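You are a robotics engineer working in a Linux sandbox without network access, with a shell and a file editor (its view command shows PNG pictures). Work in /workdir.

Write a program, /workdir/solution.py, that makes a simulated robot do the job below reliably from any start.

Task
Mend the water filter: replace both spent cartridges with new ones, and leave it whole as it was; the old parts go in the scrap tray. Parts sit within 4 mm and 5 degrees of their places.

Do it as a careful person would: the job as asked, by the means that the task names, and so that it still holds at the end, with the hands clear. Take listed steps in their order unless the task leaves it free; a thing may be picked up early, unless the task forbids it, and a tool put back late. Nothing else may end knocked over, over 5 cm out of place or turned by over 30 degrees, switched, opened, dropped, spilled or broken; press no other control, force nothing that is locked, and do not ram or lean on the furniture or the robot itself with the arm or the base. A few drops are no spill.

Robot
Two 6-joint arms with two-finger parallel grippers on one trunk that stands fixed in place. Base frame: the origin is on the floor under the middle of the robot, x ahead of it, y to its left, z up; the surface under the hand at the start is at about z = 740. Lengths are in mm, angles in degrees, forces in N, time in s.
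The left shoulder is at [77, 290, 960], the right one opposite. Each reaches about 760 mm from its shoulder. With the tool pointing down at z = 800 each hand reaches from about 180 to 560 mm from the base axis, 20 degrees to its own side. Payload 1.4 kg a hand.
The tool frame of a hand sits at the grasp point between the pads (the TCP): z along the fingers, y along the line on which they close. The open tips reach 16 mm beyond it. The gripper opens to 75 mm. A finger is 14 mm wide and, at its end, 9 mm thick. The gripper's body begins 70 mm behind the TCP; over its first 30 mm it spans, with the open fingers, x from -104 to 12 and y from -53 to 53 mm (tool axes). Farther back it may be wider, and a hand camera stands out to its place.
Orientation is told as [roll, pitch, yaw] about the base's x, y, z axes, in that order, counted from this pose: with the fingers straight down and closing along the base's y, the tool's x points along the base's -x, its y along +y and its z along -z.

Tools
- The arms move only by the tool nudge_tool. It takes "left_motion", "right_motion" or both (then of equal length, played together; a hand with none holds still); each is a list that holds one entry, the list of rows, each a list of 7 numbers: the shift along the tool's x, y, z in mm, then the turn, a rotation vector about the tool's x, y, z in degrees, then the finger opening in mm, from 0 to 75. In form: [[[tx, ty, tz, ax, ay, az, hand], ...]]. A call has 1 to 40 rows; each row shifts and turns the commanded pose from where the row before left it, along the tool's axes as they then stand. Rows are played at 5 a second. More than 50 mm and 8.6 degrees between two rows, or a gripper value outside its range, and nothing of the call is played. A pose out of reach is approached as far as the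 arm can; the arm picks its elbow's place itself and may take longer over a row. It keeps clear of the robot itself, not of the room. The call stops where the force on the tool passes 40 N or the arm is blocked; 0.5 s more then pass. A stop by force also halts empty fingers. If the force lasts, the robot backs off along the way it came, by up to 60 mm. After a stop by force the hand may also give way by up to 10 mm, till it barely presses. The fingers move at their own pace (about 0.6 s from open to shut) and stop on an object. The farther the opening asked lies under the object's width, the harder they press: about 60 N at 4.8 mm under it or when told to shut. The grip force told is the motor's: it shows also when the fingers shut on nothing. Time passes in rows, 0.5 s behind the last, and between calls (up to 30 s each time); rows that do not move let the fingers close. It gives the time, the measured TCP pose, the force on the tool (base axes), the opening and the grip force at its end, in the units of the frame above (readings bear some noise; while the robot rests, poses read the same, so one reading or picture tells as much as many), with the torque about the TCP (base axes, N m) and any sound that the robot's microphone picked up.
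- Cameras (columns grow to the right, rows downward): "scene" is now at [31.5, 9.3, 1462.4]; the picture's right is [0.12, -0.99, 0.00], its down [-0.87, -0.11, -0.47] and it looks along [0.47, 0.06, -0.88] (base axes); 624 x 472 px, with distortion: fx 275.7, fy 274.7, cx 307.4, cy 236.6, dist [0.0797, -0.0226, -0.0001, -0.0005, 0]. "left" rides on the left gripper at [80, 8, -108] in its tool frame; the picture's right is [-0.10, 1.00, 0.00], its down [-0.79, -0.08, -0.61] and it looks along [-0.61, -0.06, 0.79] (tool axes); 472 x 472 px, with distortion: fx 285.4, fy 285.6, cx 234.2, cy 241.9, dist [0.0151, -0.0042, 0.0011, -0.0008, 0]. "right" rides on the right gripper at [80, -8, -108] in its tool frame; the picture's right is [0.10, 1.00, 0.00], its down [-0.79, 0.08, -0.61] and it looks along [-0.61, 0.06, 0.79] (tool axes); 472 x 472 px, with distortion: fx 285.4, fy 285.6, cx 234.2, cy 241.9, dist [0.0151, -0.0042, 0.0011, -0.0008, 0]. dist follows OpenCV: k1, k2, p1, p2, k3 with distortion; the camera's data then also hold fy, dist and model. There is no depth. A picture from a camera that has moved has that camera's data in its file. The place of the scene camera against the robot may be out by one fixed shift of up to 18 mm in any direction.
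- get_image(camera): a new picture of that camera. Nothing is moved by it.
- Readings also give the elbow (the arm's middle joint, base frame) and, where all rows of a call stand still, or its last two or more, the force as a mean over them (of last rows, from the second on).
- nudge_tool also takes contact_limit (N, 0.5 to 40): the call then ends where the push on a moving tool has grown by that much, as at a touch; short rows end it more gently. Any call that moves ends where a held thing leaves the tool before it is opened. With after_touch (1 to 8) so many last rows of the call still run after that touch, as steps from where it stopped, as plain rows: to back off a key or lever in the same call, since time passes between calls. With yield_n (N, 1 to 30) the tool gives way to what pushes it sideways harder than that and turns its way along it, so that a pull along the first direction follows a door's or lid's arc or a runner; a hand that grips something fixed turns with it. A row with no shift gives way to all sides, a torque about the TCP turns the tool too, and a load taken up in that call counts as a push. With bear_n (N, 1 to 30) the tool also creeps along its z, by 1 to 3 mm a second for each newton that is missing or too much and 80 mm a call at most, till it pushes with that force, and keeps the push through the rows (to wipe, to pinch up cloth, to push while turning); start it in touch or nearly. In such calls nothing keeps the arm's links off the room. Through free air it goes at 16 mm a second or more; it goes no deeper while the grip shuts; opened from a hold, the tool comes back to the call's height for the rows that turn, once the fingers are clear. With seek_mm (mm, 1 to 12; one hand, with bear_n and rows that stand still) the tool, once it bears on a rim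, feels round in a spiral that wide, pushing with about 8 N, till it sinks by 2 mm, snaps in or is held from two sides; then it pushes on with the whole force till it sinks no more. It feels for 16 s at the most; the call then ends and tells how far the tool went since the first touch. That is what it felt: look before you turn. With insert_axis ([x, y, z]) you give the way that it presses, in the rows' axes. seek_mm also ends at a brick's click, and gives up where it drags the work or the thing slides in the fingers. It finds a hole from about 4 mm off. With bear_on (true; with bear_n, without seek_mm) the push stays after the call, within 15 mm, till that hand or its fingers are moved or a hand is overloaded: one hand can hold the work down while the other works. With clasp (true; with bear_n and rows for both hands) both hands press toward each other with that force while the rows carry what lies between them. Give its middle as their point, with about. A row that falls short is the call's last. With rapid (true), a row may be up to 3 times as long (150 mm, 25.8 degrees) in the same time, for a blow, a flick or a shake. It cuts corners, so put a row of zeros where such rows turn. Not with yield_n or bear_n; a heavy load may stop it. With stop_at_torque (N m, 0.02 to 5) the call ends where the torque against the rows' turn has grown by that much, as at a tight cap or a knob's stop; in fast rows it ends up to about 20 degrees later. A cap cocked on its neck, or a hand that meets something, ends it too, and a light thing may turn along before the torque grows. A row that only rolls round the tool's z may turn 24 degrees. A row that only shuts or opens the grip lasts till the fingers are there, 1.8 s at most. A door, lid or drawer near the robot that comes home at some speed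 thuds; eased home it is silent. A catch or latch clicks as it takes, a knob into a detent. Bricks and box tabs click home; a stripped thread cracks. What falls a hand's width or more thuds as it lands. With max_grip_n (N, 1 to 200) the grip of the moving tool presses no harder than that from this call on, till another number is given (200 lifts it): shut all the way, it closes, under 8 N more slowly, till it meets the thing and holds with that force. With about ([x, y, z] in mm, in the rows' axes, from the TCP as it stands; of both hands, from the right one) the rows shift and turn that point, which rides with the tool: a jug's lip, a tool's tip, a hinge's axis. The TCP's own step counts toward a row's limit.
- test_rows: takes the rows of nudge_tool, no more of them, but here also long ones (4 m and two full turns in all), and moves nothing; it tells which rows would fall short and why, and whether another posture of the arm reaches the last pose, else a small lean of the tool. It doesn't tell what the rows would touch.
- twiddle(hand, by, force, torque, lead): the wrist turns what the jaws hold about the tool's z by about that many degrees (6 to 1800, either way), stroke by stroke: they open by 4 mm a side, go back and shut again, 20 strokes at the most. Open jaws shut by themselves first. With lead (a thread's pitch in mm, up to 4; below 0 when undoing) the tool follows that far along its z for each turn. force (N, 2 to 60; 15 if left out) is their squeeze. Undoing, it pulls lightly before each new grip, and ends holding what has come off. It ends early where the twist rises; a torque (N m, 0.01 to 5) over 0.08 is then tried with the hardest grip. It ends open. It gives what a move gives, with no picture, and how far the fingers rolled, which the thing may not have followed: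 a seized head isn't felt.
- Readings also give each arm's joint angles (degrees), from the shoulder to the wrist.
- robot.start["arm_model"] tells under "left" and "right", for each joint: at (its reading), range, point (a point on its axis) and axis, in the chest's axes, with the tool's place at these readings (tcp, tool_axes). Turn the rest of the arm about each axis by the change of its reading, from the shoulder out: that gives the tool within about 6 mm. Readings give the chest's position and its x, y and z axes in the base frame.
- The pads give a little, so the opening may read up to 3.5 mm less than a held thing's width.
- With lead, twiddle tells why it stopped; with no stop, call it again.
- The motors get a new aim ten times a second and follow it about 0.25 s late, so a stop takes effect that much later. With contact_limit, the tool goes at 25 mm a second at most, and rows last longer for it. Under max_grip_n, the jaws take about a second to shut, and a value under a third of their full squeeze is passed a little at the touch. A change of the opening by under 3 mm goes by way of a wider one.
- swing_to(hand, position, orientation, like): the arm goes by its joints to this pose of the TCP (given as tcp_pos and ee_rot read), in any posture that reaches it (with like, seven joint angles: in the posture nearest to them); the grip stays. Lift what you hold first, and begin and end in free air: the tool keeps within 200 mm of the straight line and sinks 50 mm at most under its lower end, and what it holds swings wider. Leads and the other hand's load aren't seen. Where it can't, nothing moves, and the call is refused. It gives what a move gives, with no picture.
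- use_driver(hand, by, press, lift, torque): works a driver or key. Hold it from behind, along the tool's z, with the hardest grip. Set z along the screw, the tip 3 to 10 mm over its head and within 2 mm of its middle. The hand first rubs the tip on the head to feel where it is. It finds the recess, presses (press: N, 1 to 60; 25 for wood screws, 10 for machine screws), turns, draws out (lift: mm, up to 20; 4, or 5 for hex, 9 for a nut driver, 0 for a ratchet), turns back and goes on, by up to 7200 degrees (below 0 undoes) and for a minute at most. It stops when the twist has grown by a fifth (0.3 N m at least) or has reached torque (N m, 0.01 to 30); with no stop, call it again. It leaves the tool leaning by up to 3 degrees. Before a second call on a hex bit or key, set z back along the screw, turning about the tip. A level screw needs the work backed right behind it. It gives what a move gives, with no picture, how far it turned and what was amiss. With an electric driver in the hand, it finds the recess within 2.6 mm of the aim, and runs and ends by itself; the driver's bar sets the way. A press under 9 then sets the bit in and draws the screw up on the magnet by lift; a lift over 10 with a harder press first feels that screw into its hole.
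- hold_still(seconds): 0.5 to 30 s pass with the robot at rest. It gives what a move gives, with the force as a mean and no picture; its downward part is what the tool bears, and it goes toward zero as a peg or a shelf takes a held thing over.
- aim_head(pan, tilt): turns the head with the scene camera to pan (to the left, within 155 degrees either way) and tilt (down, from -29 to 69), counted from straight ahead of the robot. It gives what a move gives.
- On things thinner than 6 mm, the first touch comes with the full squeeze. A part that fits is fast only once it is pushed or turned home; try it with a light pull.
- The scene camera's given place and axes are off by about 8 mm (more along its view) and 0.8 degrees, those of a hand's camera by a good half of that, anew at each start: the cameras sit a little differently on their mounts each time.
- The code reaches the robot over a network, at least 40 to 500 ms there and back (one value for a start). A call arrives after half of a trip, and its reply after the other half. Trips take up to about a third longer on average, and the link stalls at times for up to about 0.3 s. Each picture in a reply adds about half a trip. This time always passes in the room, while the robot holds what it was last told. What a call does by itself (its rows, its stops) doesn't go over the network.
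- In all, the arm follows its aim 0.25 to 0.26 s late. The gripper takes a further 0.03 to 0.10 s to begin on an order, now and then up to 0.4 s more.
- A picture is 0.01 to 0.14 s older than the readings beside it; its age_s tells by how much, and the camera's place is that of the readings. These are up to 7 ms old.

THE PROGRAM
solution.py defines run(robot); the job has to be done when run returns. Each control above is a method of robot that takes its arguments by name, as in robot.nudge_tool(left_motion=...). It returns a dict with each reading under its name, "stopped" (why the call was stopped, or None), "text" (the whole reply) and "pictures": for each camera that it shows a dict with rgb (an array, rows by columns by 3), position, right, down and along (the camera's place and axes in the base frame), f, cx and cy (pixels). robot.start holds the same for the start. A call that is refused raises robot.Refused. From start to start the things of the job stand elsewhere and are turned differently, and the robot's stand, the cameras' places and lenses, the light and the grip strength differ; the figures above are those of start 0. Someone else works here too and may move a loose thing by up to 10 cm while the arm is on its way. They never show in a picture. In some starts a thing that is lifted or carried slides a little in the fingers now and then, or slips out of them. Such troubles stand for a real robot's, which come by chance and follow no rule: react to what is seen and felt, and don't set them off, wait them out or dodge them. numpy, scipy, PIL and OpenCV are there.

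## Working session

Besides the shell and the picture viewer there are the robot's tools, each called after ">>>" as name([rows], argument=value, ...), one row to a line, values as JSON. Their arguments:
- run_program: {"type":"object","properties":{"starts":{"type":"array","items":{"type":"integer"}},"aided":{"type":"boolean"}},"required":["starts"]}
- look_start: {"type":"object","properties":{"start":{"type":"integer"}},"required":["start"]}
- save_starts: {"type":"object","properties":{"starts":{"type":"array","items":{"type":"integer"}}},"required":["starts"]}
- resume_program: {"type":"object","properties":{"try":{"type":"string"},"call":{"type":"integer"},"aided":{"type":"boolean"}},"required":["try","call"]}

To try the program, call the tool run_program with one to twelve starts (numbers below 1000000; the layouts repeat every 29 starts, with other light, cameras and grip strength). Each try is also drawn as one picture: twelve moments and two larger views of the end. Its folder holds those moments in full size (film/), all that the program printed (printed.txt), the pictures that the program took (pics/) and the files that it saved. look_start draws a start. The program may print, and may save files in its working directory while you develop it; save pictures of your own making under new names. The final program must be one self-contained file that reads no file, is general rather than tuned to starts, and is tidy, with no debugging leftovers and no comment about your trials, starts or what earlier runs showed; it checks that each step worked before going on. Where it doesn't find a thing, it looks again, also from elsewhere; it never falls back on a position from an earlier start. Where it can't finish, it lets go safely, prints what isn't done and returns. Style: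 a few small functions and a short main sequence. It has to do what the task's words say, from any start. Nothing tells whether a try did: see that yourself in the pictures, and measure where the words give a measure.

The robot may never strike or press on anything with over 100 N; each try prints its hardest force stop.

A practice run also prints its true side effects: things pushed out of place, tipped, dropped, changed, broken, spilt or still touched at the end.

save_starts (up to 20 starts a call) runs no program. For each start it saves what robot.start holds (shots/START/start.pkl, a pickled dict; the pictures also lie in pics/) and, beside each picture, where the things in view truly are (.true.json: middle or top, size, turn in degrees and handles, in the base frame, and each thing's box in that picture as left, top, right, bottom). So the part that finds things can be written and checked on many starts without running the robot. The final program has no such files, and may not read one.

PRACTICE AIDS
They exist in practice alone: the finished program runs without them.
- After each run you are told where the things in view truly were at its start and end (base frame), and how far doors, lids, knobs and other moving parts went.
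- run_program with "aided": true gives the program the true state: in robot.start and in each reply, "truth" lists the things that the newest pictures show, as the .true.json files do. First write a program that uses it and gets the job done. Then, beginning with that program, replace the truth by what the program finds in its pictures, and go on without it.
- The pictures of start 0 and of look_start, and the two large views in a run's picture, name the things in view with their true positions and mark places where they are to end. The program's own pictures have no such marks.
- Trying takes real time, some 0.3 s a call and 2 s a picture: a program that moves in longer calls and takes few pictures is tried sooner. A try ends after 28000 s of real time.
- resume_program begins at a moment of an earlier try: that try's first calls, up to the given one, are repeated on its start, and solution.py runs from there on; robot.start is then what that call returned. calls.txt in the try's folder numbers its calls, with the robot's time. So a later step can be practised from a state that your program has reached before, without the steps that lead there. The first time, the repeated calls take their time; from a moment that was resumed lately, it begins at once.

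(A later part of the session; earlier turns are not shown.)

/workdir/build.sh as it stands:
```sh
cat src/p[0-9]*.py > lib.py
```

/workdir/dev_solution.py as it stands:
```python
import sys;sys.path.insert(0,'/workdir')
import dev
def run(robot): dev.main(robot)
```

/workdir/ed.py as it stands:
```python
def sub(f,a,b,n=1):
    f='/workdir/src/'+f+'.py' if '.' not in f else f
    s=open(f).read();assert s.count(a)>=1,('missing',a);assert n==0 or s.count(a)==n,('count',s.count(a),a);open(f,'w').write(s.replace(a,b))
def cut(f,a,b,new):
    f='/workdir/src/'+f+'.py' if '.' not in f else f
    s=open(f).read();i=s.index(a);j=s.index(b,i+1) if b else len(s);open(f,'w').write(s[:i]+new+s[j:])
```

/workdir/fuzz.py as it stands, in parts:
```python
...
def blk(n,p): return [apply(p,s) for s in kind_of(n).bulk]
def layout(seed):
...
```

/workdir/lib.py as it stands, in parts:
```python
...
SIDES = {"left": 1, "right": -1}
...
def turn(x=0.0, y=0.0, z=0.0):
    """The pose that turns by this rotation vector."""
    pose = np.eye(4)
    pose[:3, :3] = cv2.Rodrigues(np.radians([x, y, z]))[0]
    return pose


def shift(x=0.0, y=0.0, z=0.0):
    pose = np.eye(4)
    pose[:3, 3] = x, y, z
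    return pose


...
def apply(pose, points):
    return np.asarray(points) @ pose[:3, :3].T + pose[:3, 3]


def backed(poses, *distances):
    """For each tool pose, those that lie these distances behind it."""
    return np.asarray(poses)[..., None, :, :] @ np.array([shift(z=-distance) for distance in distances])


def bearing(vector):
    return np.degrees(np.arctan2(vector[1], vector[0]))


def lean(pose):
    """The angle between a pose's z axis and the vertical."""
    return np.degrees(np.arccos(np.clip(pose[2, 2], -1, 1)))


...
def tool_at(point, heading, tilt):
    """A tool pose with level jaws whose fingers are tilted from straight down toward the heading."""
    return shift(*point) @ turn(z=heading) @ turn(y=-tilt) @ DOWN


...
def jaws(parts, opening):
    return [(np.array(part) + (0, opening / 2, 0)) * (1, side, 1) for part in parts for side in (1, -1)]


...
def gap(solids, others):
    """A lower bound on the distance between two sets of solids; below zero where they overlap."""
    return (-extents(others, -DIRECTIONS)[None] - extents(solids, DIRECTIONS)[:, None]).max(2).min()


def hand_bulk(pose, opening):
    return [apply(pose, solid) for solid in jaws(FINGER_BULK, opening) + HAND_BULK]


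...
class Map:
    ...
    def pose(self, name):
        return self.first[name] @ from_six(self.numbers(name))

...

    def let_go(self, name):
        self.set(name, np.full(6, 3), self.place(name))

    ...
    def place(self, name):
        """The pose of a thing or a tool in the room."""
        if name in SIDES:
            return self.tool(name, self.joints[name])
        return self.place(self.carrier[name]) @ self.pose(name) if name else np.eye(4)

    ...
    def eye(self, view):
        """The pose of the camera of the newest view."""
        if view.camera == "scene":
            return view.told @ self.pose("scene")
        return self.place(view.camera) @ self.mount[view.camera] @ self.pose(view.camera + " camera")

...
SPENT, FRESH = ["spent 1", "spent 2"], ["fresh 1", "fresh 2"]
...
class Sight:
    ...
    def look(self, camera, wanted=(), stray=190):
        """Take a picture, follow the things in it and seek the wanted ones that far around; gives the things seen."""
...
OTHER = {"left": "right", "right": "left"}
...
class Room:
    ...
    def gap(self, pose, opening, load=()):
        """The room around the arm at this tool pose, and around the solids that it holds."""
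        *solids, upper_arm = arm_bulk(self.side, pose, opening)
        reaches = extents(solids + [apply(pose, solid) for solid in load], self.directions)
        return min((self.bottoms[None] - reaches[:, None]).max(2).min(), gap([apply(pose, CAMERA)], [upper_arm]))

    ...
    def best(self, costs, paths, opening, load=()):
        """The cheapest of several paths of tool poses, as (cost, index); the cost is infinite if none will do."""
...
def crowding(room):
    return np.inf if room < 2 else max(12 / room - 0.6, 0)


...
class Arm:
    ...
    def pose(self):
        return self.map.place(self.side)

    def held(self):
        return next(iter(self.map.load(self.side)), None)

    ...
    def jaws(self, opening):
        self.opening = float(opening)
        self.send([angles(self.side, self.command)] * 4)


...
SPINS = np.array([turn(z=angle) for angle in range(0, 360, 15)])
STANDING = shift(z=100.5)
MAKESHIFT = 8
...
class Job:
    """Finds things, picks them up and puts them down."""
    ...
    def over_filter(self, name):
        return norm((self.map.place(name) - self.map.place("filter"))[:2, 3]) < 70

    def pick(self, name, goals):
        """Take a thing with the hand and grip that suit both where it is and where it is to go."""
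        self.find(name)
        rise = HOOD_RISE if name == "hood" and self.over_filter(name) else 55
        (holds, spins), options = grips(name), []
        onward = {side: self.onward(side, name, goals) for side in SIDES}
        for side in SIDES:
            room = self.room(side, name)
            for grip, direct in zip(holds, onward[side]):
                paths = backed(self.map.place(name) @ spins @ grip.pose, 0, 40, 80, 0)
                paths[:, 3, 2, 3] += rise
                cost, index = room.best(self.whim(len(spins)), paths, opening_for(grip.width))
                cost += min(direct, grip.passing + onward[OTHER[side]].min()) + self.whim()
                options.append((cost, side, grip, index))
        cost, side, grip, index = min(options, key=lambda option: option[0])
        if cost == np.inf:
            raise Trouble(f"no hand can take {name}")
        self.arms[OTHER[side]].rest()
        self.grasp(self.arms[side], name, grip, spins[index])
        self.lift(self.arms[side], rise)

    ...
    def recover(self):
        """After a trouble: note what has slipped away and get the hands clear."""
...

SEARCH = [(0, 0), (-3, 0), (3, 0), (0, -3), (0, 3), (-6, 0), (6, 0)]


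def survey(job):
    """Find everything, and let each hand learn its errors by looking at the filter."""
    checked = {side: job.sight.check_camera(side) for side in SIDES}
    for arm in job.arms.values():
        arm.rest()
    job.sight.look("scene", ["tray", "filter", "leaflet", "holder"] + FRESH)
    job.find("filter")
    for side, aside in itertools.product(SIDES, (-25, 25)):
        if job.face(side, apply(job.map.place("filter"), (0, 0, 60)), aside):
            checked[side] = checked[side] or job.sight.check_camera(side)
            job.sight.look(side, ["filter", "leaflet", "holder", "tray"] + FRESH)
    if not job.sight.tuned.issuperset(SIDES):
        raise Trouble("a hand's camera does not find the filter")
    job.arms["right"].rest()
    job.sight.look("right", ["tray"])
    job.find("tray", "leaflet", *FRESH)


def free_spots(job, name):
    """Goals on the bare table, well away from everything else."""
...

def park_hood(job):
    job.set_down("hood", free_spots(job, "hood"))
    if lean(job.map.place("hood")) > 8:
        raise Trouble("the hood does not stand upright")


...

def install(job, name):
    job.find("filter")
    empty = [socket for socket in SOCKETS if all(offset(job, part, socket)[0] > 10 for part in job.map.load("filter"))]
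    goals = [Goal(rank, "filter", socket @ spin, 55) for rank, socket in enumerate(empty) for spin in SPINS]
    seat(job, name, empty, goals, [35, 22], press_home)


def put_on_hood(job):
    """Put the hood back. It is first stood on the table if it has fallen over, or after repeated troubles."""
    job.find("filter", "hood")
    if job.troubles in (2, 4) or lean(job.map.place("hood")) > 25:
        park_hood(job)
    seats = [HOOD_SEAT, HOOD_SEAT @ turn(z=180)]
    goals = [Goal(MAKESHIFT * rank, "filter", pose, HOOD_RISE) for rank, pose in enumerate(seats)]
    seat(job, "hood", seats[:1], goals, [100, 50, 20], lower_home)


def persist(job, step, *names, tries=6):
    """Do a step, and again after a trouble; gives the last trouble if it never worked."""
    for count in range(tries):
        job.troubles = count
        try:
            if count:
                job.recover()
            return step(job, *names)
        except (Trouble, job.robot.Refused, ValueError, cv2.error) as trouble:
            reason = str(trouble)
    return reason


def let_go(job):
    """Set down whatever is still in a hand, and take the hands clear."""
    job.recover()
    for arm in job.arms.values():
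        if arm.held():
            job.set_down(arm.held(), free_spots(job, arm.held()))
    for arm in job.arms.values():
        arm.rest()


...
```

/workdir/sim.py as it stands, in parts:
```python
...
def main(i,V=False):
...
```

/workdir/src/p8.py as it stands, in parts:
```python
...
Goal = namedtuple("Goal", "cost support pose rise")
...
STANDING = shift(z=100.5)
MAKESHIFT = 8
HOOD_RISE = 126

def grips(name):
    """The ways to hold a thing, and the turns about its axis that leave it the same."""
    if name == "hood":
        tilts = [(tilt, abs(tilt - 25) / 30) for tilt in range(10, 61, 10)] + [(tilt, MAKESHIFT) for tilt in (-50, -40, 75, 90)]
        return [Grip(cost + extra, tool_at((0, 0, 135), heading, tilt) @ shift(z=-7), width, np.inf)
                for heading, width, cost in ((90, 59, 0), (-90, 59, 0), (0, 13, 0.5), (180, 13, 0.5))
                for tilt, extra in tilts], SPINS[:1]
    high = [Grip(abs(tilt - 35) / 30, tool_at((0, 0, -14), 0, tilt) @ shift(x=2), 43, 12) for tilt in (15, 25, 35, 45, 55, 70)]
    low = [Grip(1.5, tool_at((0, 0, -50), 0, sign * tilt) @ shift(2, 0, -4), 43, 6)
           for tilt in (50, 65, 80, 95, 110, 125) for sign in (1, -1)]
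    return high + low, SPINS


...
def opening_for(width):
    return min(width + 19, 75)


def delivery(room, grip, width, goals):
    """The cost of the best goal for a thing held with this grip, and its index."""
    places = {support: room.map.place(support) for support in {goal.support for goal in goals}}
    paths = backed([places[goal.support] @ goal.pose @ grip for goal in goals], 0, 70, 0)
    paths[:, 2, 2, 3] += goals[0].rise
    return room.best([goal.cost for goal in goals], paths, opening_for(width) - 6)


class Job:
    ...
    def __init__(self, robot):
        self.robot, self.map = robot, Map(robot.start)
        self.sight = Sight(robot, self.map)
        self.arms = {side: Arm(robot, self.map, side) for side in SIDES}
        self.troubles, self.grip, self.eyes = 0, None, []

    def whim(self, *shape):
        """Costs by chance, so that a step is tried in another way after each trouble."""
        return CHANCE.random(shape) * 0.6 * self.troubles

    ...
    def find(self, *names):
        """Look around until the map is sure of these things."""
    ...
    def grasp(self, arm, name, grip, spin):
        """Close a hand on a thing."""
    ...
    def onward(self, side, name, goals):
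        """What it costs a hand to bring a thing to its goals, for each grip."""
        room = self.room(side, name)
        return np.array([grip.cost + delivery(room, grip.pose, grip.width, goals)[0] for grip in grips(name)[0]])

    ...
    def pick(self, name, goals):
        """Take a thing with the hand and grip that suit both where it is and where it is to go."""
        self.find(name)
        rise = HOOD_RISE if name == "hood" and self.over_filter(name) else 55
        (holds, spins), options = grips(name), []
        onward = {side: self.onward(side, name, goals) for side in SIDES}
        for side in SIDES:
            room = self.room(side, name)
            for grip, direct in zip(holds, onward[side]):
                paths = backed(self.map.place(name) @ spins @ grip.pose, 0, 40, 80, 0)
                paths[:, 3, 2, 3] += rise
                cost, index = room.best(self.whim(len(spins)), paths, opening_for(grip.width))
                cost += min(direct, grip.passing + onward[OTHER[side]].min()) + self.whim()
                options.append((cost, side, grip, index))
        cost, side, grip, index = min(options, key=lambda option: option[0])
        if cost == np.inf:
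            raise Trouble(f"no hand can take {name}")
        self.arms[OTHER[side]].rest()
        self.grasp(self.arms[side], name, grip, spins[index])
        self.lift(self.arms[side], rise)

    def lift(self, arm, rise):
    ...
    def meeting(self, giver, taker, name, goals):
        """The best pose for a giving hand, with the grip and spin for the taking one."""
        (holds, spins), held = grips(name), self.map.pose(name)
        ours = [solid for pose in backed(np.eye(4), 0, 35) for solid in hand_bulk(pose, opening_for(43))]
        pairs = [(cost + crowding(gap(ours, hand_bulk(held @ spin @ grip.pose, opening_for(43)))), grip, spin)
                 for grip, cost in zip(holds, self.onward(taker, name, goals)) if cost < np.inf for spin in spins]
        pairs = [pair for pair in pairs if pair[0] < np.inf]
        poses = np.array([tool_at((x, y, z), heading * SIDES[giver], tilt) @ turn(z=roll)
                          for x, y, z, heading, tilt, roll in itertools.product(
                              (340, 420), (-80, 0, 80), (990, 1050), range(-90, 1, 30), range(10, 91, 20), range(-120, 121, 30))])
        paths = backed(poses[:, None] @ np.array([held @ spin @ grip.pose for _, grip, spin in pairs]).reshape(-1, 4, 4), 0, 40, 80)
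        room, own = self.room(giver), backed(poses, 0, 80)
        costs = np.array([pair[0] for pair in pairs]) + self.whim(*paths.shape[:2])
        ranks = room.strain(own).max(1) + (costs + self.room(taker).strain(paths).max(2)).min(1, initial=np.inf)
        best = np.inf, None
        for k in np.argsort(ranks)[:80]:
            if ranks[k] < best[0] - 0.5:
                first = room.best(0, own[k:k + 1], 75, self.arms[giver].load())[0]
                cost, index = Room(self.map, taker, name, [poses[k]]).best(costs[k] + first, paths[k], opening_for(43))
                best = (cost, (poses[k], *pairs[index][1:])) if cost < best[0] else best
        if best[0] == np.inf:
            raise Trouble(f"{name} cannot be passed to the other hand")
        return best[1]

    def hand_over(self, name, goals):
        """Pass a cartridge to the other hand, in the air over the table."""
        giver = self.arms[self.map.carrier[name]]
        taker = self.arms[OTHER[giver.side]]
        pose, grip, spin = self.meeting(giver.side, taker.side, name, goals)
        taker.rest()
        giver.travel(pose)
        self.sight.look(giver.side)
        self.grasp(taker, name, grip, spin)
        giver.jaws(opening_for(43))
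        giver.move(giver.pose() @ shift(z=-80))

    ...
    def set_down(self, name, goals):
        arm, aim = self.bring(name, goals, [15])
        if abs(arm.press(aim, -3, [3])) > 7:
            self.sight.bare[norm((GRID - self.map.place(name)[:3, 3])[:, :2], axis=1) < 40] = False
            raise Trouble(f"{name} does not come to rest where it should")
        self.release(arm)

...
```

```bash
cd /workdir; cat ed.py; cat > e.py <<'E'
from ed import *
sub('p8','''def delivery(room, grip, width, goals):''','''def second_grips(name, held, costs):
    """The (cost, grip, spin) with which another hand can take hold of a thing that sits at this pose in a hand."""
    holds, spins = grips(name)
    ours = [solid for pose in backed(np.eye(4), 0, 35) for solid in hand_bulk(pose, opening_for(THICKNESS))]
    options = [(cost + crowding(gap(ours, hand_bulk(held @ spin @ grip.pose, opening_for(THICKNESS)))), grip, spin)
               for grip, cost in zip(holds, costs) if cost < np.inf for spin in spins]
    return [option for option in options if option[0] < np.inf]


def delivery(room, grip, width, goals):''')
sub('p8','''MAKESHIFT = 8
''','''THICKNESS = 43
MAKESHIFT = 8
''')
sub('p8','shift(x=2), 43, 12)','shift(x=2), THICKNESS, 12)')
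sub('p8','shift(2, 0, -4), 43, 6)','shift(2, 0, -4), THICKNESS, 6)')
sub('p8','''            for grip, direct in zip(holds, onward[side]):''','''            for grip, rest in zip(holds, onward[side]):''')
sub('p8','''                cost += min(direct, grip.passing + onward[OTHER[side]].min()) + self.whim()
                options.append((cost, side, grip, index))''','''                if cost < np.inf and rest > grip.passing:
                    takers = second_grips(name, inv(grip.pose), onward[OTHER[side]])
                    rest = min([rest] + [grip.passing + taker[0] for taker in takers])
                options.append((cost + rest + self.whim(), side, grip, index))''')
cut('p8','''        (holds, spins), held = grips(name), self.map.pose(name)
''','''        poses = np.array([tool_at((x, y, z), heading''','''        held = self.map.pose(name)
        pairs = second_grips(name, held, self.onward(taker, name, goals))
''')
sub('p8','paths[k], opening_for(43))','paths[k], opening_for(THICKNESS))')
sub('p8','giver.jaws(opening_for(43))','giver.jaws(opening_for(THICKNESS))')
sub('p8','''        self.grasp(self.arms[side], name, grip, spins[index])
        self.lift''','''        self.grasp(self.arms[side], name, grip, spins[index])
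        self.origin = Goal(MAKESHIFT, None, self.map.place(name), rise)
        self.lift''')
sub('p8','self.troubles, self.grip, self.eyes = 0, None, []','self.troubles, self.grip, self.origin, self.eyes = 0, None, None, []')
sub('p9','''def park_hood(job):''','''def put_back(job, name):
    """Set a held thing down on a free spot, or else where it was taken from."""
    job.set_down(name, free_spots(job, name) + [job.origin])


def park_hood(job):''')
sub('p9','''    job.find("filter")
    empty =''','''    job.find("filter")
    if job.troubles in REGRIP and job.map.carrier[name] in SIDES:
        put_back(job, name)
    empty =''')
sub('p9','job.troubles in (2, 4)','job.troubles in REGRIP')
sub('p9','''(-6, 0), (6, 0)]
''','''(-6, 0), (6, 0)]
REGRIP = (2, 4)
''')
sub('p9','job.set_down(arm.held(), free_spots(job, arm.held()))','put_back(job, arm.held())')
E
python3 e.py; sh build.sh; python3 fuzz.py 122 | cut -c1-600; grep -n "def meeting" -A22 src/p8.py
```

```text
def sub(f,a,b,n=1):
    f='/workdir/src/'+f+'.py' if '.' not in f else f
    s=open(f).read();assert s.count(a)>=1,('missing',a);assert n==0 or s.count(a)==n,('count',s.count(a),a);open(f,'w').write(s.replace(a,b))
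def cut(f,a,b,new):
    f='/workdir/src/'+f+'.py' if '.' not in f else f
    s=open(f).read();i=s.index(a);j=s.index(b,i+1) if b else len(s);open(f,'w').write(s[:i]+new+s[j:])
seed 122 tray [ 485. -190.] filt [452.6  41.5] -72 [659.1 307. ] l0 h0 [388.8 295.1] l90 h-7
0 23s rows 1146 looks 69 ho:rw59 t40 h18 ->(556,-438) t40 h-30 l0| sp:r t70 h3 eye t40 h-52 ->(488,-228) t20 h-0 l50| sp:r t55 h48 eye t40 h-47 ->(488,-152) t5 h-0 l50| fr:l t35 h-3 eye t40 h37 ->(463,7) t35 h-42 l0| fr:lLOW t20 h-7 fr:r t51 h73 eye t40 h-30 ->(440,77) t35 h3 l0| ho:rw59 t40 h-30 eye t40 h-33 ->(448,40) t40 h18 l0|
193:    def meeting(self, giver, taker, name, goals):
194-        """The best pose for a giving hand, with the grip and spin for the taking one."""
195-        held = self.map.pose(name)
196-        pairs = second_grips(name, held, self.onward(taker, name, goals))
197-        poses = np.array([tool_at((x, y, z), heading * SIDES[giver], tilt) @ turn(z=roll)
198-                          for x, y, z, heading, tilt, roll in itertools.product(
199-                              (340, 420), (-80, 0, 80), (990, 1050), range(-90, 1, 30), range(10, 91, 20), range(-120, 121, 30))])
200-        paths = backed(poses[:, None] @ np.array([held @ spin @ grip.pose for _, grip, spin in pairs]).reshape(-1, 4, 4), 0, 40, 80)
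201-        room, own = self.room(giver), backed(poses, 0, 80)
202-        costs = np.array([pair[0] for pair in pairs]) + self.whim(*paths.shape[:2])
203-        ranks = room.strain(own).max(1) + (costs + self.room(taker).strain(paths).max(2)).min(1, initial=np.inf)
204-        best = np.inf, None
205-        for k in np.argsort(ranks)[:80]:
206-            if ranks[k] < best[0] - 0.5:
207-                first = room.best(0, own[k:k + 1], 75, self.arms[giver].load())[0]
208-                cost, index = Room(self.map, taker, name, [poses[k]]).best(costs[k] + first, paths[k], opening_for(THICKNESS))
209-                best = (cost, (poses[k], *pairs[index][1:])) if cost < best[0] else best
210-        if best[0] == np.inf:
211-            raise Trouble(f"{name} cannot be passed to the other hand")
212-        return best[1]
213-
214-    def hand_over(self, name, goals):
215-        """Pass a cartridge to the other hand, in the air over the table."""
```

```bash
cd /workdir; cat > fuzz2.py <<'E'
"""kinematic test: a cartridge that has rolled against something"""
from fuzz import *
import collections
def trial(seed):
    P=layout(seed);g=np.random.default_rng(seed+999);t=P['tray'][:3,3];n='fresh 2';del P[n]
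    def G_(p): return min(gap(blk(n,p),blk(b,P[b])) for b in P)
    while 1:
        a=g.uniform(0,360) if g.random()<.5 else g.choice([0,90,180,270])+bearing(P['filter'][:3,0])+g.normal(0,4)
        p=shift(*t+(g.uniform(-105,160),g.uniform(90,480),0))@turn(z=a)@shift(46,0,22)@turn(y=90)
        if G_(p)<1: continue
        d=g.choice([-2,2])
        for k in range(30):
            if G_(p@shift(y=d))<0: break
            p=p@shift(y=d)
        else: continue
        break
    near=min(P,key=lambda b:gap(blk(n,p),blk(b,P[b])));P[n]=p;sim.true_poses=lambda i:P
    def run(robot):
        job=lib.Job(robot);job.sight.look('scene')
        for a in job.arms.values(): a.rest()
        job.map.set('hood',np.zeros(6),shift(*t+(50,-250,0)))
        for k,s in enumerate(SPENT): job.map.set(s,np.zeros(6),shift(*t+(-40+80*k,46,26))@turn(x=-90))
        job.notes.append('seed %d at %s %s h%.0f:'%(seed,near,apply(p,(0,0,-46))[:2].round(),bearing(p[:3,2])))
        lib.persist(job,lib.install,n)
    lib.run=run;sim.main(0)
for s in (range(int(A[1]),int(A[2])) if A[0]=='r' else map(int,A)): trial(s)
E
export OMP_NUM_THREADS=1; timeout 560 python3 fuzz2.py r 0 30 > /tmp/a 2>&1 & timeout 560 python3 fuzz2.py r 30 60 > /tmp/b 2>&1; wait; cat /tmp/a /tmp/b | grep -c seed; cat /tmp/a /tmp/b | grep -A1 -E "FAIL|fail|RANGE|Error" | grep -v "^--" | paste - - | sed -E 's/ +/ /g' | cut -c1-170
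```

```text
60
 FAIL install ('fresh 2',) no hand can take fresh 2	0 1s rows 35 looks 1 seed 0 at filter [541. -80.] h-95:
 FAIL install ('fresh 2',) no hand can take fresh 2	0 1s rows 35 looks 1 seed 1 at fresh 1 [309. 184.] h157:
 FAIL install ('fresh 2',) no hand can take fresh 2	0 1s rows 35 looks 1 seed 3 at filter [402. 14.] h23:
 FAIL install ('fresh 2',) no hand can take fresh 2	0 1s rows 35 looks 1 seed 4 at fresh 1 [344. 328.] h-163:
 FAIL install ('fresh 2',) no hand can take fresh 2	0 1s rows 35 looks 1 seed 5 at leaflet [559. 223.] h-157:
 FAIL install ('fresh 2',) no hand can take fresh 2	0 1s rows 35 looks 1 seed 7 at fresh 1 [410. 174.] h137:
 FAIL install ('fresh 2',) no hand can take fresh 2	0 1s rows 35 looks 1 seed 8 at filter [410. -64.] h-98:
 FAIL install ('fresh 2',) no hand can take fresh 2	0 1s rows 35 looks 1 seed 9 at fresh 1 [321. 327.] h-67:
 FAIL install ('fresh 2',) no hand can take fresh 2	0 1s rows 35 looks 1 seed 10 at filter [523. 153.] h92:
 FAIL install ('fresh 2',) no hand can take fresh 2	0 1s rows 35 looks 1 seed 11 at leaflet [427. -75.] h-92:
 FAIL install ('fresh 2',) no hand can take fresh 2	0 1s rows 35 looks 1 seed 12 at filter [430. 36.] h1:
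 FAIL install ('fresh 2',) no hand can take fresh 2	0 1s rows 35 looks 1 seed 16 at fresh 1 [610. 198.] h-125:
 FAIL install ('fresh 2',) no hand can take fresh 2	0 1s rows 35 looks 1 seed 18 at holder [555. 96.] h-21:
 FAIL install ('fresh 2',) no hand can take fresh 2	0 1s rows 35 looks 1 seed 21 at fresh 1 [283. 184.] h-148:
 FAIL install ('fresh 2',) no hand can take fresh 2	0 1s rows 35 looks 1 seed 23 at fresh 1 [253. 197.] h-119:
 FAIL install ('fresh 2',) no hand can take fresh 2	0 1s rows 35 looks 1 seed 24 at filter [444. -36.] h-90:
 FAIL install ('fresh 2',) no hand can take fresh 2	0 1s rows 35 looks 1 seed 28 at filter [360. -12.] h-1:
 FAIL install ('fresh 2',) no hand can take fresh 2	0 1s rows 35 looks 1 seed 30 at filter [398. -47.] h91:
 FAIL install ('fresh 2',) no hand can take fresh 2	0 1s rows 35 looks 1 seed 32 at filter [ 425. -165.] h-80:
 FAIL install ('fresh 2',) no hand can take fresh 2	0 1s rows 35 looks 1 seed 33 at leaflet [593. 83.] h86:
 FAIL install ('fresh 2',) no hand can take fresh 2	0 1s rows 35 looks 1 seed 35 at filter [257. -16.] h-97:
 FAIL install ('fresh 2',) no hand can take fresh 2	0 1s rows 35 looks 1 seed 36 at filter [ 446. -152.] h68:
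 FAIL install ('fresh 2',) no hand can take fresh 2	0 1s rows 35 looks 1 seed 37 at leaflet [485. 242.] h-170:
 FAIL install ('fresh 2',) no hand can take fresh 2	0 1s rows 35 looks 1 seed 39 at filter [562. -29.] h83:
 FAIL install ('fresh 2',) no hand can take fresh 2	0 1s rows 35 looks 1 seed 41 at leaflet [554. -8.] h-90:
 FAIL install ('fresh 2',) no hand can take fresh 2	0 1s rows 35 looks 1 seed 42 at filter [395. -74.] h-166:
 FAIL install ('fresh 2',) no hand can take fresh 2	0 1s rows 35 looks 1 seed 46 at filter [452. 143.] h103:
 FAIL install ('fresh 2',) no hand can take fresh 2	0 2s rows 35 looks 1 seed 48 at filter [ 275. -109.] h22:
 FAIL install ('fresh 2',) no hand can take fresh 2	0 1s rows 35 looks 1 seed 52 at leaflet [593. 201.] h93:
 FAIL install ('fresh 2',) no hand can take fresh 2	0 1s rows 35 looks 1 seed 54 at fresh 1 [294. 67.] h-10:
 FAIL install ('fresh 2',) no hand can take fresh 2	0 1s rows 35 looks 1 seed 56 at tray [291. -95.] h178:
 FAIL install ('fresh 2',) no hand can take fresh 2	0 1s rows 35 looks 1 seed 57 at tray [234. -73.] h130:
 FAIL install ('fresh 2',) no hand can take fresh 2	0 1s rows 35 looks 1 seed 58 at filter [ 339. -191.] h-152:
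```

```bash
cd /workdir; cat > e.py <<'E'
from ed import *
sub('p8','''        (holds, spins), options = grips(name), []
''','''        (holds, spins), options = grips(name), []
        if name != "hood" and lean(self.map.place(name)) > 75:
            spins = np.vstack([spins @ shift(y=aside) for aside in ASIDES])
''')
sub('p8','''room.best(self.whim(len(spins)), paths''','''room.best(norm(spins[:, :3, 3], axis=1) / 3 + self.whim(len(spins)), paths''')
sub('p8','''STANDING =''','''ASIDES = (0, -8, 8, -17, 17)
STANDING =''')
sub('p8','''        """Take a thing with the hand and grip that suit both where it is and where it is to go."""''','''        """Take a thing with the hand and grip that suit both where it is and where it is to go.

        A cartridge that lies against something is met off its middle: a finger rolls it away from there.
        """''')
E
python3 e.py; sh build.sh; sed -i "s/        job.notes.append('seed %d at/        job.map.set('fresh 1',np.zeros(6),job.map.place('filter')@SOCKETS[0],'filter')\n&/" fuzz2.py
export OMP_NUM_THREADS=1; timeout 560 python3 fuzz2.py r 0 30 > /tmp/a 2>&1 & timeout 560 python3 fuzz2.py r 30 60 > /tmp/b 2>&1; wait; cat /tmp/a /tmp/b | grep -c seed; cat /tmp/a /tmp/b | grep -A1 -E "FAIL|fail|RANGE|Error" | grep -v "^--" | paste - - | sed -E 's/ +/ /g' | cut -c1-170
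```

```text
60
 FAIL install ('fresh 2',) no hand can take fresh 2	0 2s rows 35 looks 1 seed 0 at filter [541. -80.] h-95:
 FAIL install ('fresh 2',) no hand can take fresh 2	0 1s rows 35 looks 1 seed 11 at leaflet [427. -75.] h-92:
 FAIL install ('fresh 2',) no hand can take fresh 2	0 2s rows 35 looks 1 seed 24 at filter [444. -36.] h-90:
 FAIL install ('fresh 2',) no hand can take fresh 2	0 2s rows 35 looks 1 seed 28 at filter [360. -12.] h-1:
 FAIL install ('fresh 2',) no hand can take fresh 2	0 1s rows 35 looks 1 seed 33 at leaflet [593. 83.] h86:
 FAIL install ('fresh 2',) no hand can take fresh 2	0 2s rows 35 looks 1 seed 39 at filter [562. -29.] h83:
 FAIL install ('fresh 2',) no hand can take fresh 2	0 2s rows 35 looks 1 seed 41 at leaflet [554. -8.] h-90:
 FAIL install ('fresh 2',) no hand can take fresh 2	0 2s rows 35 looks 1 seed 42 at filter [395. -74.] h-166:
 FAIL install ('fresh 2',) no hand can take fresh 2	0 2s rows 35 looks 1 seed 48 at filter [ 275. -109.] h22:
 FAIL install ('fresh 2',) no hand can take fresh 2	0 2s rows 35 looks 1 seed 56 at tray [291. -95.] h178:
 FAIL install ('fresh 2',) no hand can take fresh 2	0 2s rows 35 looks 1 seed 57 at tray [234. -73.] h130:
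```

```bash
cd /workdir; cat > e.py <<'E'
from ed import *
sub('p9','''def install(job, name):
    job.find("filter")
''','''def next_fresh(job):
    """The new cartridge to fit next: one that is on its way, else one that stands."""
    left = [name for name in FRESH if job.map.carrier[name] != "filter"]
    job.find("filter", *left)
    begun = [name for name in left if job.map.carrier[name] or job.over_filter(name)]
    return min(begun or left, key=lambda name: lean(job.map.place(name)) > 20)


def install(job):
    name = next_fresh(job)
''')
cut('p9','def persist(','def let_go(','''def persist(job, step, *names):
    """Do a step, and again after a trouble; gives the last trouble if it never worked."""
    for job.troubles in range(TRIES):
        try:
            if job.troubles:
                job.recover()
            return step(job, *names)
        except (Trouble, job.robot.Refused, ValueError, cv2.error) as trouble:
            reason = str(trouble)
    return reason


''')
sub('p9','REGRIP = (2, 4)\n','TRIES = 7\nREGRIP = (2, 4)\n')
cut('p9','def run(',None,'''def run(robot):
    steps = [("find the parts", survey),
             ("take off the hood", take_off_hood),
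             ("scrap the first spent cartridge", scrap, SPENT[0]),
             ("scrap the second spent cartridge", scrap, SPENT[1]),
             ("fit the first new cartridge", install),
             ("fit the second new cartridge", install),
             ("put the hood back", put_on_hood),
             ("check the tray", check_tray)]
    job = Job(robot)
    for done, (_, *step) in enumerate(steps):
        trouble = persist(job, *step)
        if trouble:
            print(f"Gave up: {trouble}. Not done: " + ", ".join(words for words, *_ in steps[done:]) + ".")
            break
    trouble = persist(job, let_go)
    if trouble:
        print(f"The hands are not clear: {trouble}.")
''')
sub('fuzz2.py' and '/workdir/fuzz2.py','lib.install,n)','lib.install)')
E
python3 e.py; sh build.sh; python3 fuzz.py 122 2>&1| cut -c1-300; python3 fuzz2.py 1 3 | cut -c1-300; awk 'length>120{print FILENAME": "FNR": "length}' src/*.py | wc -l; cat build.sh
```

```text
seed 122 tray [ 485. -190.] filt [452.6  41.5] -72 [659.1 307. ] l0 h0 [388.8 295.1] l90 h-7
0 36s rows 1146 looks 69 ho:rw59 t40 h18 ->(556,-438) t40 h-30 l0| sp:r t70 h3 eye t40 h-52 ->(488,-228) t20 h-0 l50| sp:r t55 h48 eye t40 h-47 ->(488,-152) t5 h-0 l50| fr:l t35 h-3 eye t40 h37 ->(463,7) t35 h-42 l0| fr:lLOW t20 h-7 fr:r t51 h73 eye t40 h-30 ->(440,77) t35 h3 l0| ho:rw59 t40 h-30 ey
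0 38s rows 256 looks 16 seed 1 at fresh 1 [309. 184.] h157: fr:lLOW t20 h157 fr:r t79 h47 eye t40 h-37 ->(439,14) t15 h27 l0|
0 4s rows 167 looks 12 seed 3 at filter [402.  14.] h23: fr:lLOW t38 h-110 eye t40 h32 ->(459,-48) t65 h-37 l0|
20
cat src/p[0-9]*.py > lib.py
```

```bash
cd /workdir; cat > e.py <<'E'
from ed import *
sub('p9','''    for job.troubles in range(TRIES):
        try:
            if job.troubles:''','''    for count in range(TRIES):
        job.troubles = count
        try:
            if count:''')
E
python3 e.py; sh build.sh; cmp dev_solution.py solution.py
```

```text
(no output)
```

>>> run_program(starts=[45,55,84,85,86,87,88,89,90,91,92,93], aided=true)

```text
start 45: the program ran to its end; ended at 513 s after 272 calls; force stops 0; side effects: none; picture: runs/025_start45/film.png
truly, at the start (base frame, mm): water filter middle [414.0, -6.0, 828.0], turned -89.0 degrees; filter hood middle [418.0, 16.0, 839.0], turned -89.0 degrees; fresh cartridge middle [584.0, 217.0, 794.0], turned 177.0 degrees; fresh cartridge middle [364.0, 166.0, 794.0], turned 162.0 degrees; spent cartridge middle [417.0, 53.0, 825.0], turned -89.0 degrees; spent cartridge middle [419.0, -21.0, 825.0], turned -89.0 degrees; filter scrap top [435.0, -240.0, 744.0], turned -90.0 degrees; scrap tray middle [435.0, -240.0, 755.0], turned -90.0 degrees; cartridge holder middle [470.0, 200.0, 751.0], turned -90.0 degrees; filter leaflet middle [651.0, -76.0, 873.0], turned -93.0 degrees
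truly, at the end (base frame, mm): water filter middle [414.0, -6.0, 828.0], turned -89.0 degrees; filter hood middle [418.0, 17.0, 839.0], turned -89.0 degrees; fresh cartridge middle [417.0, 52.0, 825.0], turned 145.0 degrees; fresh cartridge middle [418.0, -22.0, 825.0], turned 164.0 degrees; spent cartridge middle [488.0, -197.0, 772.0], turned -172.0 degrees; spent cartridge middle [380.0, -212.0, 766.0], turned -178.0 degrees; filter scrap top [441.0, -223.0, 744.0], turned -88.0 degrees; scrap tray middle [441.0, -223.0, 755.0], turned -88.0 degrees; cartridge holder middle [470.0, 200.0, 751.0], turned -90.0 degrees
truly, parts that move: door lever turns from 0 (shut) to 40 (open) degrees: -0 at the start, -0 to -0 on the way, -0 at the end

calls 273 t 512.7 cpu 90

start 55: the program ran to its end; ended at 490 s after 257 calls; force stops 0; side effects: none; picture: runs/025_start55/film.png
truly, at the start (base frame, mm): water filter middle [401.0, 67.0, 828.0], turned -77.0 degrees; filter hood middle [400.0, 89.0, 839.0], turned -77.0 degrees; fresh cartridge middle [364.0, 349.0, 794.0], turned -55.0 degrees; fresh cartridge middle [587.0, 353.0, 794.0], turned 111.0 degrees; spent cartridge middle [392.0, 125.0, 825.0], turned -77.0 degrees; spent cartridge middle [409.0, 52.0, 825.0], turned -77.0 degrees; filter scrap top [385.0, -140.0, 744.0], turned -90.0 degrees; cartridge holder middle [420.0, 300.0, 751.0], turned -90.0 degrees; scrap tray middle [385.0, -140.0, 755.0], turned -90.0 degrees; filter leaflet middle [606.0, 96.0, 873.0], turned -90.0 degrees
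truly, at the end (base frame, mm): water filter middle [401.0, 67.0, 828.0], turned -77.0 degrees; filter hood middle [401.0, 89.0, 839.0], turned -77.0 degrees; fresh cartridge middle [409.0, 52.0, 825.0], turned -176.0 degrees; fresh cartridge middle [392.0, 123.0, 825.0], turned 79.0 degrees; spent cartridge middle [333.0, -126.0, 766.0], turned 178.0 degrees; spent cartridge middle [436.0, -131.0, 766.0], turned 178.0 degrees; filter scrap top [385.0, -139.0, 744.0], turned -91.0 degrees; cartridge holder middle [420.0, 300.0, 751.0], turned -90.0 degrees; scrap tray middle [385.0, -139.0, 755.0], turned -91.0 degrees
truly, parts that move: door lever turns from 0 (shut) to 40 (open) degrees: -0 at the start, -0 to -0 on the way, -0 at the end
209 the right arm was stopped;
calls 258 t 490.4 cpu 82

start 84: the program ran to its end; ended at 500 s after 263 calls; force stops 0; side effects: none; picture: runs/025_start84/film.png
truly, at the start (base frame, mm): water filter middle [400.0, 67.0, 828.0], turned -77.0 degrees; filter hood middle [400.0, 89.0, 839.0], turned -77.0 degrees; fresh cartridge middle [364.0, 349.0, 794.0], turned -55.0 degrees; fresh cartridge middle [587.0, 353.0, 794.0], turned 111.0 degrees; spent cartridge middle [392.0, 125.0, 825.0], turned -77.0 degrees; spent cartridge middle [409.0, 53.0, 825.0], turned -77.0 degrees; filter scrap top [385.0, -140.0, 744.0], turned -90.0 degrees; cartridge holder middle [420.0, 300.0, 751.0], turned -90.0 degrees; scrap tray middle [385.0, -140.0, 755.0], turned -90.0 degrees; filter leaflet middle [606.0, 97.0, 873.0], turned -90.0 degrees
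truly, at the end (base frame, mm): water filter middle [400.0, 67.0, 828.0], turned -77.0 degrees; filter hood middle [401.0, 88.0, 839.0], turned -78.0 degrees; fresh cartridge middle [409.0, 52.0, 825.0], turned -161.0 degrees; fresh cartridge middle [392.0, 124.0, 825.0], turned 133.0 degrees; spent cartridge middle [335.0, -126.0, 766.0], turned 179.0 degrees; spent cartridge middle [445.0, -127.0, 766.0], turned 0.0 degrees; filter scrap top [385.0, -139.0, 744.0], turned -90.0 degrees; cartridge holder middle [420.0, 300.0, 751.0], turned -90.0 degrees; scrap tray middle [385.0, -139.0, 755.0], turned -90.0 degrees
truly, parts that move: door lever turns from 0 (shut) to 40 (open) degrees: -0 at the start, -0 to -0 on the way, -0 at the end

calls 264 t 499.9 cpu 77

start 85: the program ran to its end; ended at 535 s after 249 calls; force stops 0; side effects: none; picture: runs/025_start85/film.png
truly, at the start (base frame, mm): water filter middle [343.0, 10.0, 828.0], turned -85.0 degrees; filter hood middle [346.0, 32.0, 839.0], turned -85.0 degrees; fresh cartridge middle [421.0, 323.0, 794.0], turned -72.0 degrees; fresh cartridge middle [277.0, 188.0, 794.0], turned 138.0 degrees; spent cartridge middle [342.0, 69.0, 825.0], turned -85.0 degrees; spent cartridge middle [349.0, -5.0, 825.0], turned -85.0 degrees; filter scrap top [335.0, -190.0, 744.0], turned -90.0 degrees; cartridge holder middle [370.0, 250.0, 751.0], turned -90.0 degrees; filter leaflet middle [564.0, 67.0, 873.0], turned -90.0 degrees; scrap tray middle [335.0, -190.0, 755.0], turned -90.0 degrees
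truly, at the end (base frame, mm): water filter middle [343.0, 10.0, 828.0], turned -85.0 degrees; filter hood middle [345.0, 33.0, 839.0], turned -85.0 degrees; fresh cartridge middle [349.0, -5.0, 825.0], turned -156.0 degrees; fresh cartridge middle [342.0, 69.0, 825.0], turned 113.0 degrees; spent cartridge middle [283.0, -187.0, 766.0], turned -179.0 degrees; spent cartridge middle [381.0, -177.0, 766.0], turned 178.0 degrees; filter scrap top [333.0, -188.0, 744.0], turned -91.0 degrees; cartridge holder middle [370.0, 250.0, 751.0], turned -90.0 degrees; scrap tray middle [333.0, -188.0, 755.0], turned -91.0 degrees
truly, parts that move: door lever turns from 0 (shut) to 40 (open) degrees: -0 at the start, -0 to -0 on the way, -0 at the end

calls 250 t 534.7 cpu 84

start 86: the program ran to its end; ended at 572 s after 260 calls; force stops 0; side effects: none; picture: runs/025_start86/film.png
truly, at the start (base frame, mm): water filter middle [406.0, -71.0, 828.0], turned -82.0 degrees; filter hood middle [407.0, -49.0, 839.0], turned -82.0 degrees; fresh cartridge middle [363.0, 177.0, 794.0], turned 28.0 degrees; fresh cartridge middle [562.0, 193.0, 794.0], turned 165.0 degrees; spent cartridge middle [403.0, -13.0, 825.0], turned -82.0 degrees; spent cartridge middle [412.0, -86.0, 825.0], turned -82.0 degrees; filter scrap top [435.0, -290.0, 744.0], turned -90.0 degrees; scrap tray middle [435.0, -290.0, 755.0], turned -90.0 degrees; filter leaflet middle [653.0, -69.0, 873.0], turned -93.0 degrees; cartridge holder middle [470.0, 150.0, 751.0], turned -90.0 degrees
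truly, at the end (base frame, mm): water filter middle [406.0, -71.0, 828.0], turned -82.0 degrees; filter hood middle [406.0, -49.0, 839.0], turned -83.0 degrees; fresh cartridge middle [402.0, -13.0, 825.0], turned 35.0 degrees; fresh cartridge middle [412.0, -86.0, 825.0], turned 113.0 degrees; spent cartridge middle [495.0, -281.0, 766.0], turned 180.0 degrees; spent cartridge middle [386.0, -278.0, 766.0], turned 0.0 degrees; filter scrap top [435.0, -290.0, 744.0], turned -90.0 degrees; scrap tray middle [435.0, -290.0, 755.0], turned -90.0 degrees

calls 261 t 571.5 cpu 82

start 87: the program ran to its end; ended at 552 s after 270 calls; force stops 0; side effects: none; picture: runs/025_start87/film.png
truly, at the start (base frame, mm): water filter middle [383.0, -38.0, 828.0], turned -104.0 degrees; filter hood middle [393.0, -18.0, 839.0], turned -104.0 degrees; fresh cartridge middle [320.0, 189.0, 794.0], turned -78.0 degrees; fresh cartridge middle [357.0, 279.0, 762.0], turned 52.0 degrees; spent cartridge middle [401.0, 18.0, 825.0], turned -104.0 degrees; spent cartridge middle [384.0, -54.0, 825.0], turned -104.0 degrees; filter scrap top [385.0, -240.0, 744.0], turned -90.0 degrees; cartridge holder middle [437.0, 180.0, 751.0], turned -87.0 degrees; scrap tray middle [385.0, -240.0, 755.0], turned -90.0 degrees; filter leaflet middle [602.0, -38.0, 873.0], turned -94.0 degrees
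truly, at the end (base frame, mm): water filter middle [383.0, -38.0, 828.0], turned -104.0 degrees; filter hood middle [393.0, -18.0, 839.0], turned -103.0 degrees; fresh cartridge middle [384.0, -55.0, 825.0], turned -77.0 degrees; fresh cartridge middle [401.0, 17.0, 825.0], turned -124.0 degrees; spent cartridge middle [346.0, -230.0, 766.0], turned -179.0 degrees; spent cartridge middle [439.0, -227.0, 766.0], turned 1.0 degrees; filter scrap top [385.0, -240.0, 744.0], turned -90.0 degrees; scrap tray middle [385.0, -240.0, 755.0], turned -90.0 degrees; cartridge holder middle [437.0, 180.0, 751.0], turned -87.0 degrees

calls 271 t 552.0 cpu 99

start 88: the program ran to its end; ended at 594 s after 291 calls; force stops 0; side effects: none; picture: runs/025_start88/film.png
truly, at the start (base frame, mm): water filter middle [487.0, 25.0, 828.0], turned -103.0 degrees; filter hood middle [497.0, 45.0, 839.0], turned -103.0 degrees; fresh cartridge middle [422.0, 289.0, 794.0], turned 37.0 degrees; fresh cartridge middle [565.0, 150.0, 762.0], turned 48.0 degrees; spent cartridge middle [505.0, 81.0, 825.0], turned -103.0 degrees; spent cartridge middle [489.0, 9.0, 825.0], turned -103.0 degrees; scrap tray middle [485.0, -190.0, 755.0], turned -90.0 degrees; cartridge holder middle [525.0, 250.0, 751.0], turned -114.0 degrees
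truly, at the end (base frame, mm): water filter middle [487.0, 25.0, 828.0], turned -103.0 degrees; filter hood middle [498.0, 45.0, 839.0], turned -103.0 degrees; fresh cartridge middle [489.0, 8.0, 825.0], turned -20.0 degrees; fresh cartridge middle [505.0, 80.0, 825.0], turned -25.0 degrees; spent cartridge middle [498.0, -190.0, 766.0], turned 180.0 degrees; spent cartridge middle [431.0, -175.0, 766.0], turned 179.0 degrees; filter scrap top [485.0, -188.0, 744.0], turned -91.0 degrees; cartridge holder middle [525.0, 251.0, 751.0], turned -114.0 degrees; scrap tray middle [485.0, -188.0, 755.0], turned -91.0 degrees

calls 292 t 593.8 cpu 102

start 89: the program ran to its end; ended at 569 s after 286 calls; force stops 0; side effects: none; picture: runs/025_start89/film.png
truly, at the start (base frame, mm): water filter middle [377.0, -20.0, 828.0], turned -82.0 degrees; filter hood middle [379.0, 2.0, 839.0], turned -82.0 degrees; fresh cartridge middle [527.0, 249.0, 794.0], turned 38.0 degrees; fresh cartridge middle [487.0, 276.0, 762.0], turned 120.0 degrees; spent cartridge middle [374.0, 39.0, 825.0], turned -82.0 degrees; spent cartridge middle [383.0, -34.0, 825.0], turned -82.0 degrees; filter scrap top [385.0, -240.0, 744.0], turned -90.0 degrees; scrap tray middle [385.0, -240.0, 755.0], turned -90.0 degrees; filter leaflet middle [613.0, -16.0, 873.0], turned -91.0 degrees; cartridge holder middle [401.0, 203.0, 751.0], turned -88.0 degrees
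truly, at the end (base frame, mm): water filter middle [377.0, -20.0, 828.0], turned -82.0 degrees; filter hood middle [379.0, 2.0, 839.0], turned -83.0 degrees; fresh cartridge middle [384.0, -35.0, 825.0], turned 12.0 degrees; fresh cartridge middle [375.0, 38.0, 825.0], turned -16.0 degrees; spent cartridge middle [411.0, -242.0, 766.0], turned 180.0 degrees; spent cartridge middle [338.0, -226.0, 766.0], turned 0.0 degrees; filter scrap top [385.0, -239.0, 744.0], turned -91.0 degrees; scrap tray middle [385.0, -239.0, 755.0], turned -91.0 degrees; cartridge holder middle [401.0, 203.0, 751.0], turned -88.0 degrees
truly, parts that move: door lever turns from 0 (shut) to 40 (open) degrees: -0 at the start, -0 to -0 on the way, -0 at the end
125 the left arm was stopped;
calls 287 t 569.4 cpu 105

start 90: the program ran to its end; ended at 578 s after 255 calls; force stops 0; side effects: none; picture: runs/025_start90/film.png
truly, at the start (base frame, mm): water filter middle [437.0, -65.0, 828.0], turned -84.0 degrees; filter hood middle [439.0, -43.0, 839.0], turned -84.0 degrees; fresh cartridge middle [447.0, 122.0, 794.0], turned 78.0 degrees; fresh cartridge middle [653.0, 171.0, 762.0], turned -98.0 degrees; spent cartridge middle [435.0, -7.0, 825.0], turned -84.0 degrees; spent cartridge middle [443.0, -80.0, 825.0], turned -84.0 degrees; filter scrap top [485.0, -290.0, 744.0], turned -90.0 degrees; scrap tray middle [485.0, -290.0, 755.0], turned -90.0 degrees; filter leaflet middle [700.0, -121.0, 873.0], turned -91.0 degrees
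truly, at the end (base frame, mm): water filter middle [437.0, -65.0, 828.0], turned -84.0 degrees; filter hood middle [439.0, -43.0, 839.0], turned -84.0 degrees; fresh cartridge middle [444.0, -81.0, 825.0], turned 52.0 degrees; fresh cartridge middle [435.0, -7.0, 825.0], turned 109.0 degrees; spent cartridge middle [486.0, -277.0, 766.0], turned 179.0 degrees; spent cartridge middle [432.0, -277.0, 766.0], turned 179.0 degrees; filter scrap top [485.0, -290.0, 744.0], turned -90.0 degrees; scrap tray middle [485.0, -290.0, 755.0], turned -90.0 degrees

calls 256 t 578.1 cpu 99

start 91: the program ran to its end; ended at 470 s after 247 calls; force stops 0; side effects: none; picture: runs/025_start91/film.png
truly, at the start (base frame, mm): water filter middle [515.0, 37.0, 828.0], turned -92.0 degrees; filter hood middle [521.0, 58.0, 839.0], turned -92.0 degrees; fresh cartridge middle [412.0, 267.0, 794.0], turned -81.0 degrees; fresh cartridge middle [399.0, 192.0, 794.0], turned -66.0 degrees; spent cartridge middle [522.0, 95.0, 825.0], turned -92.0 degrees; spent cartridge middle [520.0, 21.0, 825.0], turned -92.0 degrees; filter scrap top [485.0, -190.0, 744.0], turned -90.0 degrees; scrap tray middle [485.0, -190.0, 755.0], turned -90.0 degrees; cartridge holder middle [520.0, 250.0, 751.0], turned -90.0 degrees; filter leaflet middle [710.0, 47.0, 873.0], turned -90.0 degrees
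truly, at the end (base frame, mm): water filter middle [513.0, 36.0, 828.0], turned -90.0 degrees; filter hood middle [519.0, 58.0, 839.0], turned -91.0 degrees; fresh cartridge middle [520.0, 94.0, 825.0], turned -111.0 degrees; fresh cartridge middle [518.0, 20.0, 825.0], turned -126.0 degrees; spent cartridge middle [540.0, -226.0, 798.0], turned -135.0 degrees; spent cartridge middle [463.0, -190.0, 766.0], turned -88.0 degrees; filter scrap top [485.0, -190.0, 744.0], turned -90.0 degrees; cartridge holder middle [520.0, 250.0, 751.0], turned -90.0 degrees; scrap tray middle [485.0, -190.0, 755.0], turned -90.0 degrees

calls 248 t 470.1 cpu 83

start 92: the program ran to its end; ended at 497 s after 259 calls; force stops 0; side effects: none; picture: runs/025_start92/film.png
truly, at the start (base frame, mm): water filter middle [332.0, -141.0, 828.0], turned -91.0 degrees; filter hood middle [337.0, -119.0, 839.0], turned -91.0 degrees; fresh cartridge middle [448.0, 190.0, 794.0], turned 131.0 degrees; fresh cartridge middle [426.0, 100.0, 802.0], turned -123.0 degrees; spent cartridge middle [338.0, -82.0, 825.0], turned -91.0 degrees; spent cartridge middle [336.0, -156.0, 825.0], turned -91.0 degrees; filter scrap top [385.0, -340.0, 744.0], turned -90.0 degrees; scrap tray middle [385.0, -340.0, 755.0], turned -90.0 degrees; filter leaflet middle [604.0, -172.0, 873.0], turned -88.0 degrees; cartridge holder middle [405.0, 79.0, 751.0], turned -57.0 degrees
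truly, at the end (base frame, mm): water filter middle [332.0, -141.0, 828.0], turned -91.0 degrees; filter hood middle [338.0, -120.0, 839.0], turned -92.0 degrees; fresh cartridge middle [336.0, -157.0, 825.0], turned 86.0 degrees; fresh cartridge middle [338.0, -83.0, 825.0], turned -138.0 degrees; spent cartridge middle [436.0, -301.0, 772.0], turned -172.0 degrees; spent cartridge middle [339.0, -314.0, 766.0], turned 1.0 degrees; filter scrap top [387.0, -326.0, 744.0], turned -89.0 degrees; scrap tray middle [387.0, -326.0, 755.0], turned -89.0 degrees
truly, parts that move: door lever turns from 0 (shut) to 40 (open) degrees: -0 at the start, -0 to -0 on the way, -0 at the end

calls 260 t 497.2 cpu 92

start 93: the program ran to its end; ended at 518 s after 255 calls; force stops 0; side effects: none; picture: runs/025_start93/film.png
truly, at the start (base frame, mm): water filter middle [468.0, -42.0, 828.0], turned -83.0 degrees; filter hood middle [470.0, -20.0, 839.0], turned -83.0 degrees; fresh cartridge middle [360.0, -31.0, 794.0], turned 28.0 degrees; fresh cartridge middle [389.0, 183.0, 794.0], turned -72.0 degrees; spent cartridge middle [466.0, 16.0, 825.0], turned -83.0 degrees; spent cartridge middle [474.0, -57.0, 825.0], turned -83.0 degrees; filter scrap top [435.0, -240.0, 744.0], turned -90.0 degrees; scrap tray middle [435.0, -240.0, 755.0], turned -90.0 degrees; cartridge holder middle [470.0, 200.0, 751.0], turned -90.0 degrees; filter leaflet middle [669.0, -89.0, 873.0], turned -89.0 degrees
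truly, at the end (base frame, mm): water filter middle [468.0, -42.0, 828.0], turned -83.0 degrees; filter hood middle [469.0, -19.0, 839.0], turned -84.0 degrees; fresh cartridge middle [466.0, 16.0, 825.0], turned 35.0 degrees; fresh cartridge middle [475.0, -58.0, 825.0], turned -80.0 degrees; spent cartridge middle [494.0, -235.0, 766.0], turned 180.0 degrees; spent cartridge middle [376.0, -227.0, 766.0], turned -179.0 degrees; filter scrap top [435.0, -240.0, 744.0], turned -90.0 degrees; scrap tray middle [435.0, -240.0, 755.0], turned -90.0 degrees; cartridge holder middle [470.0, 200.0, 751.0], turned -90.0 degrees

calls 256 t 517.9 cpu 80
```

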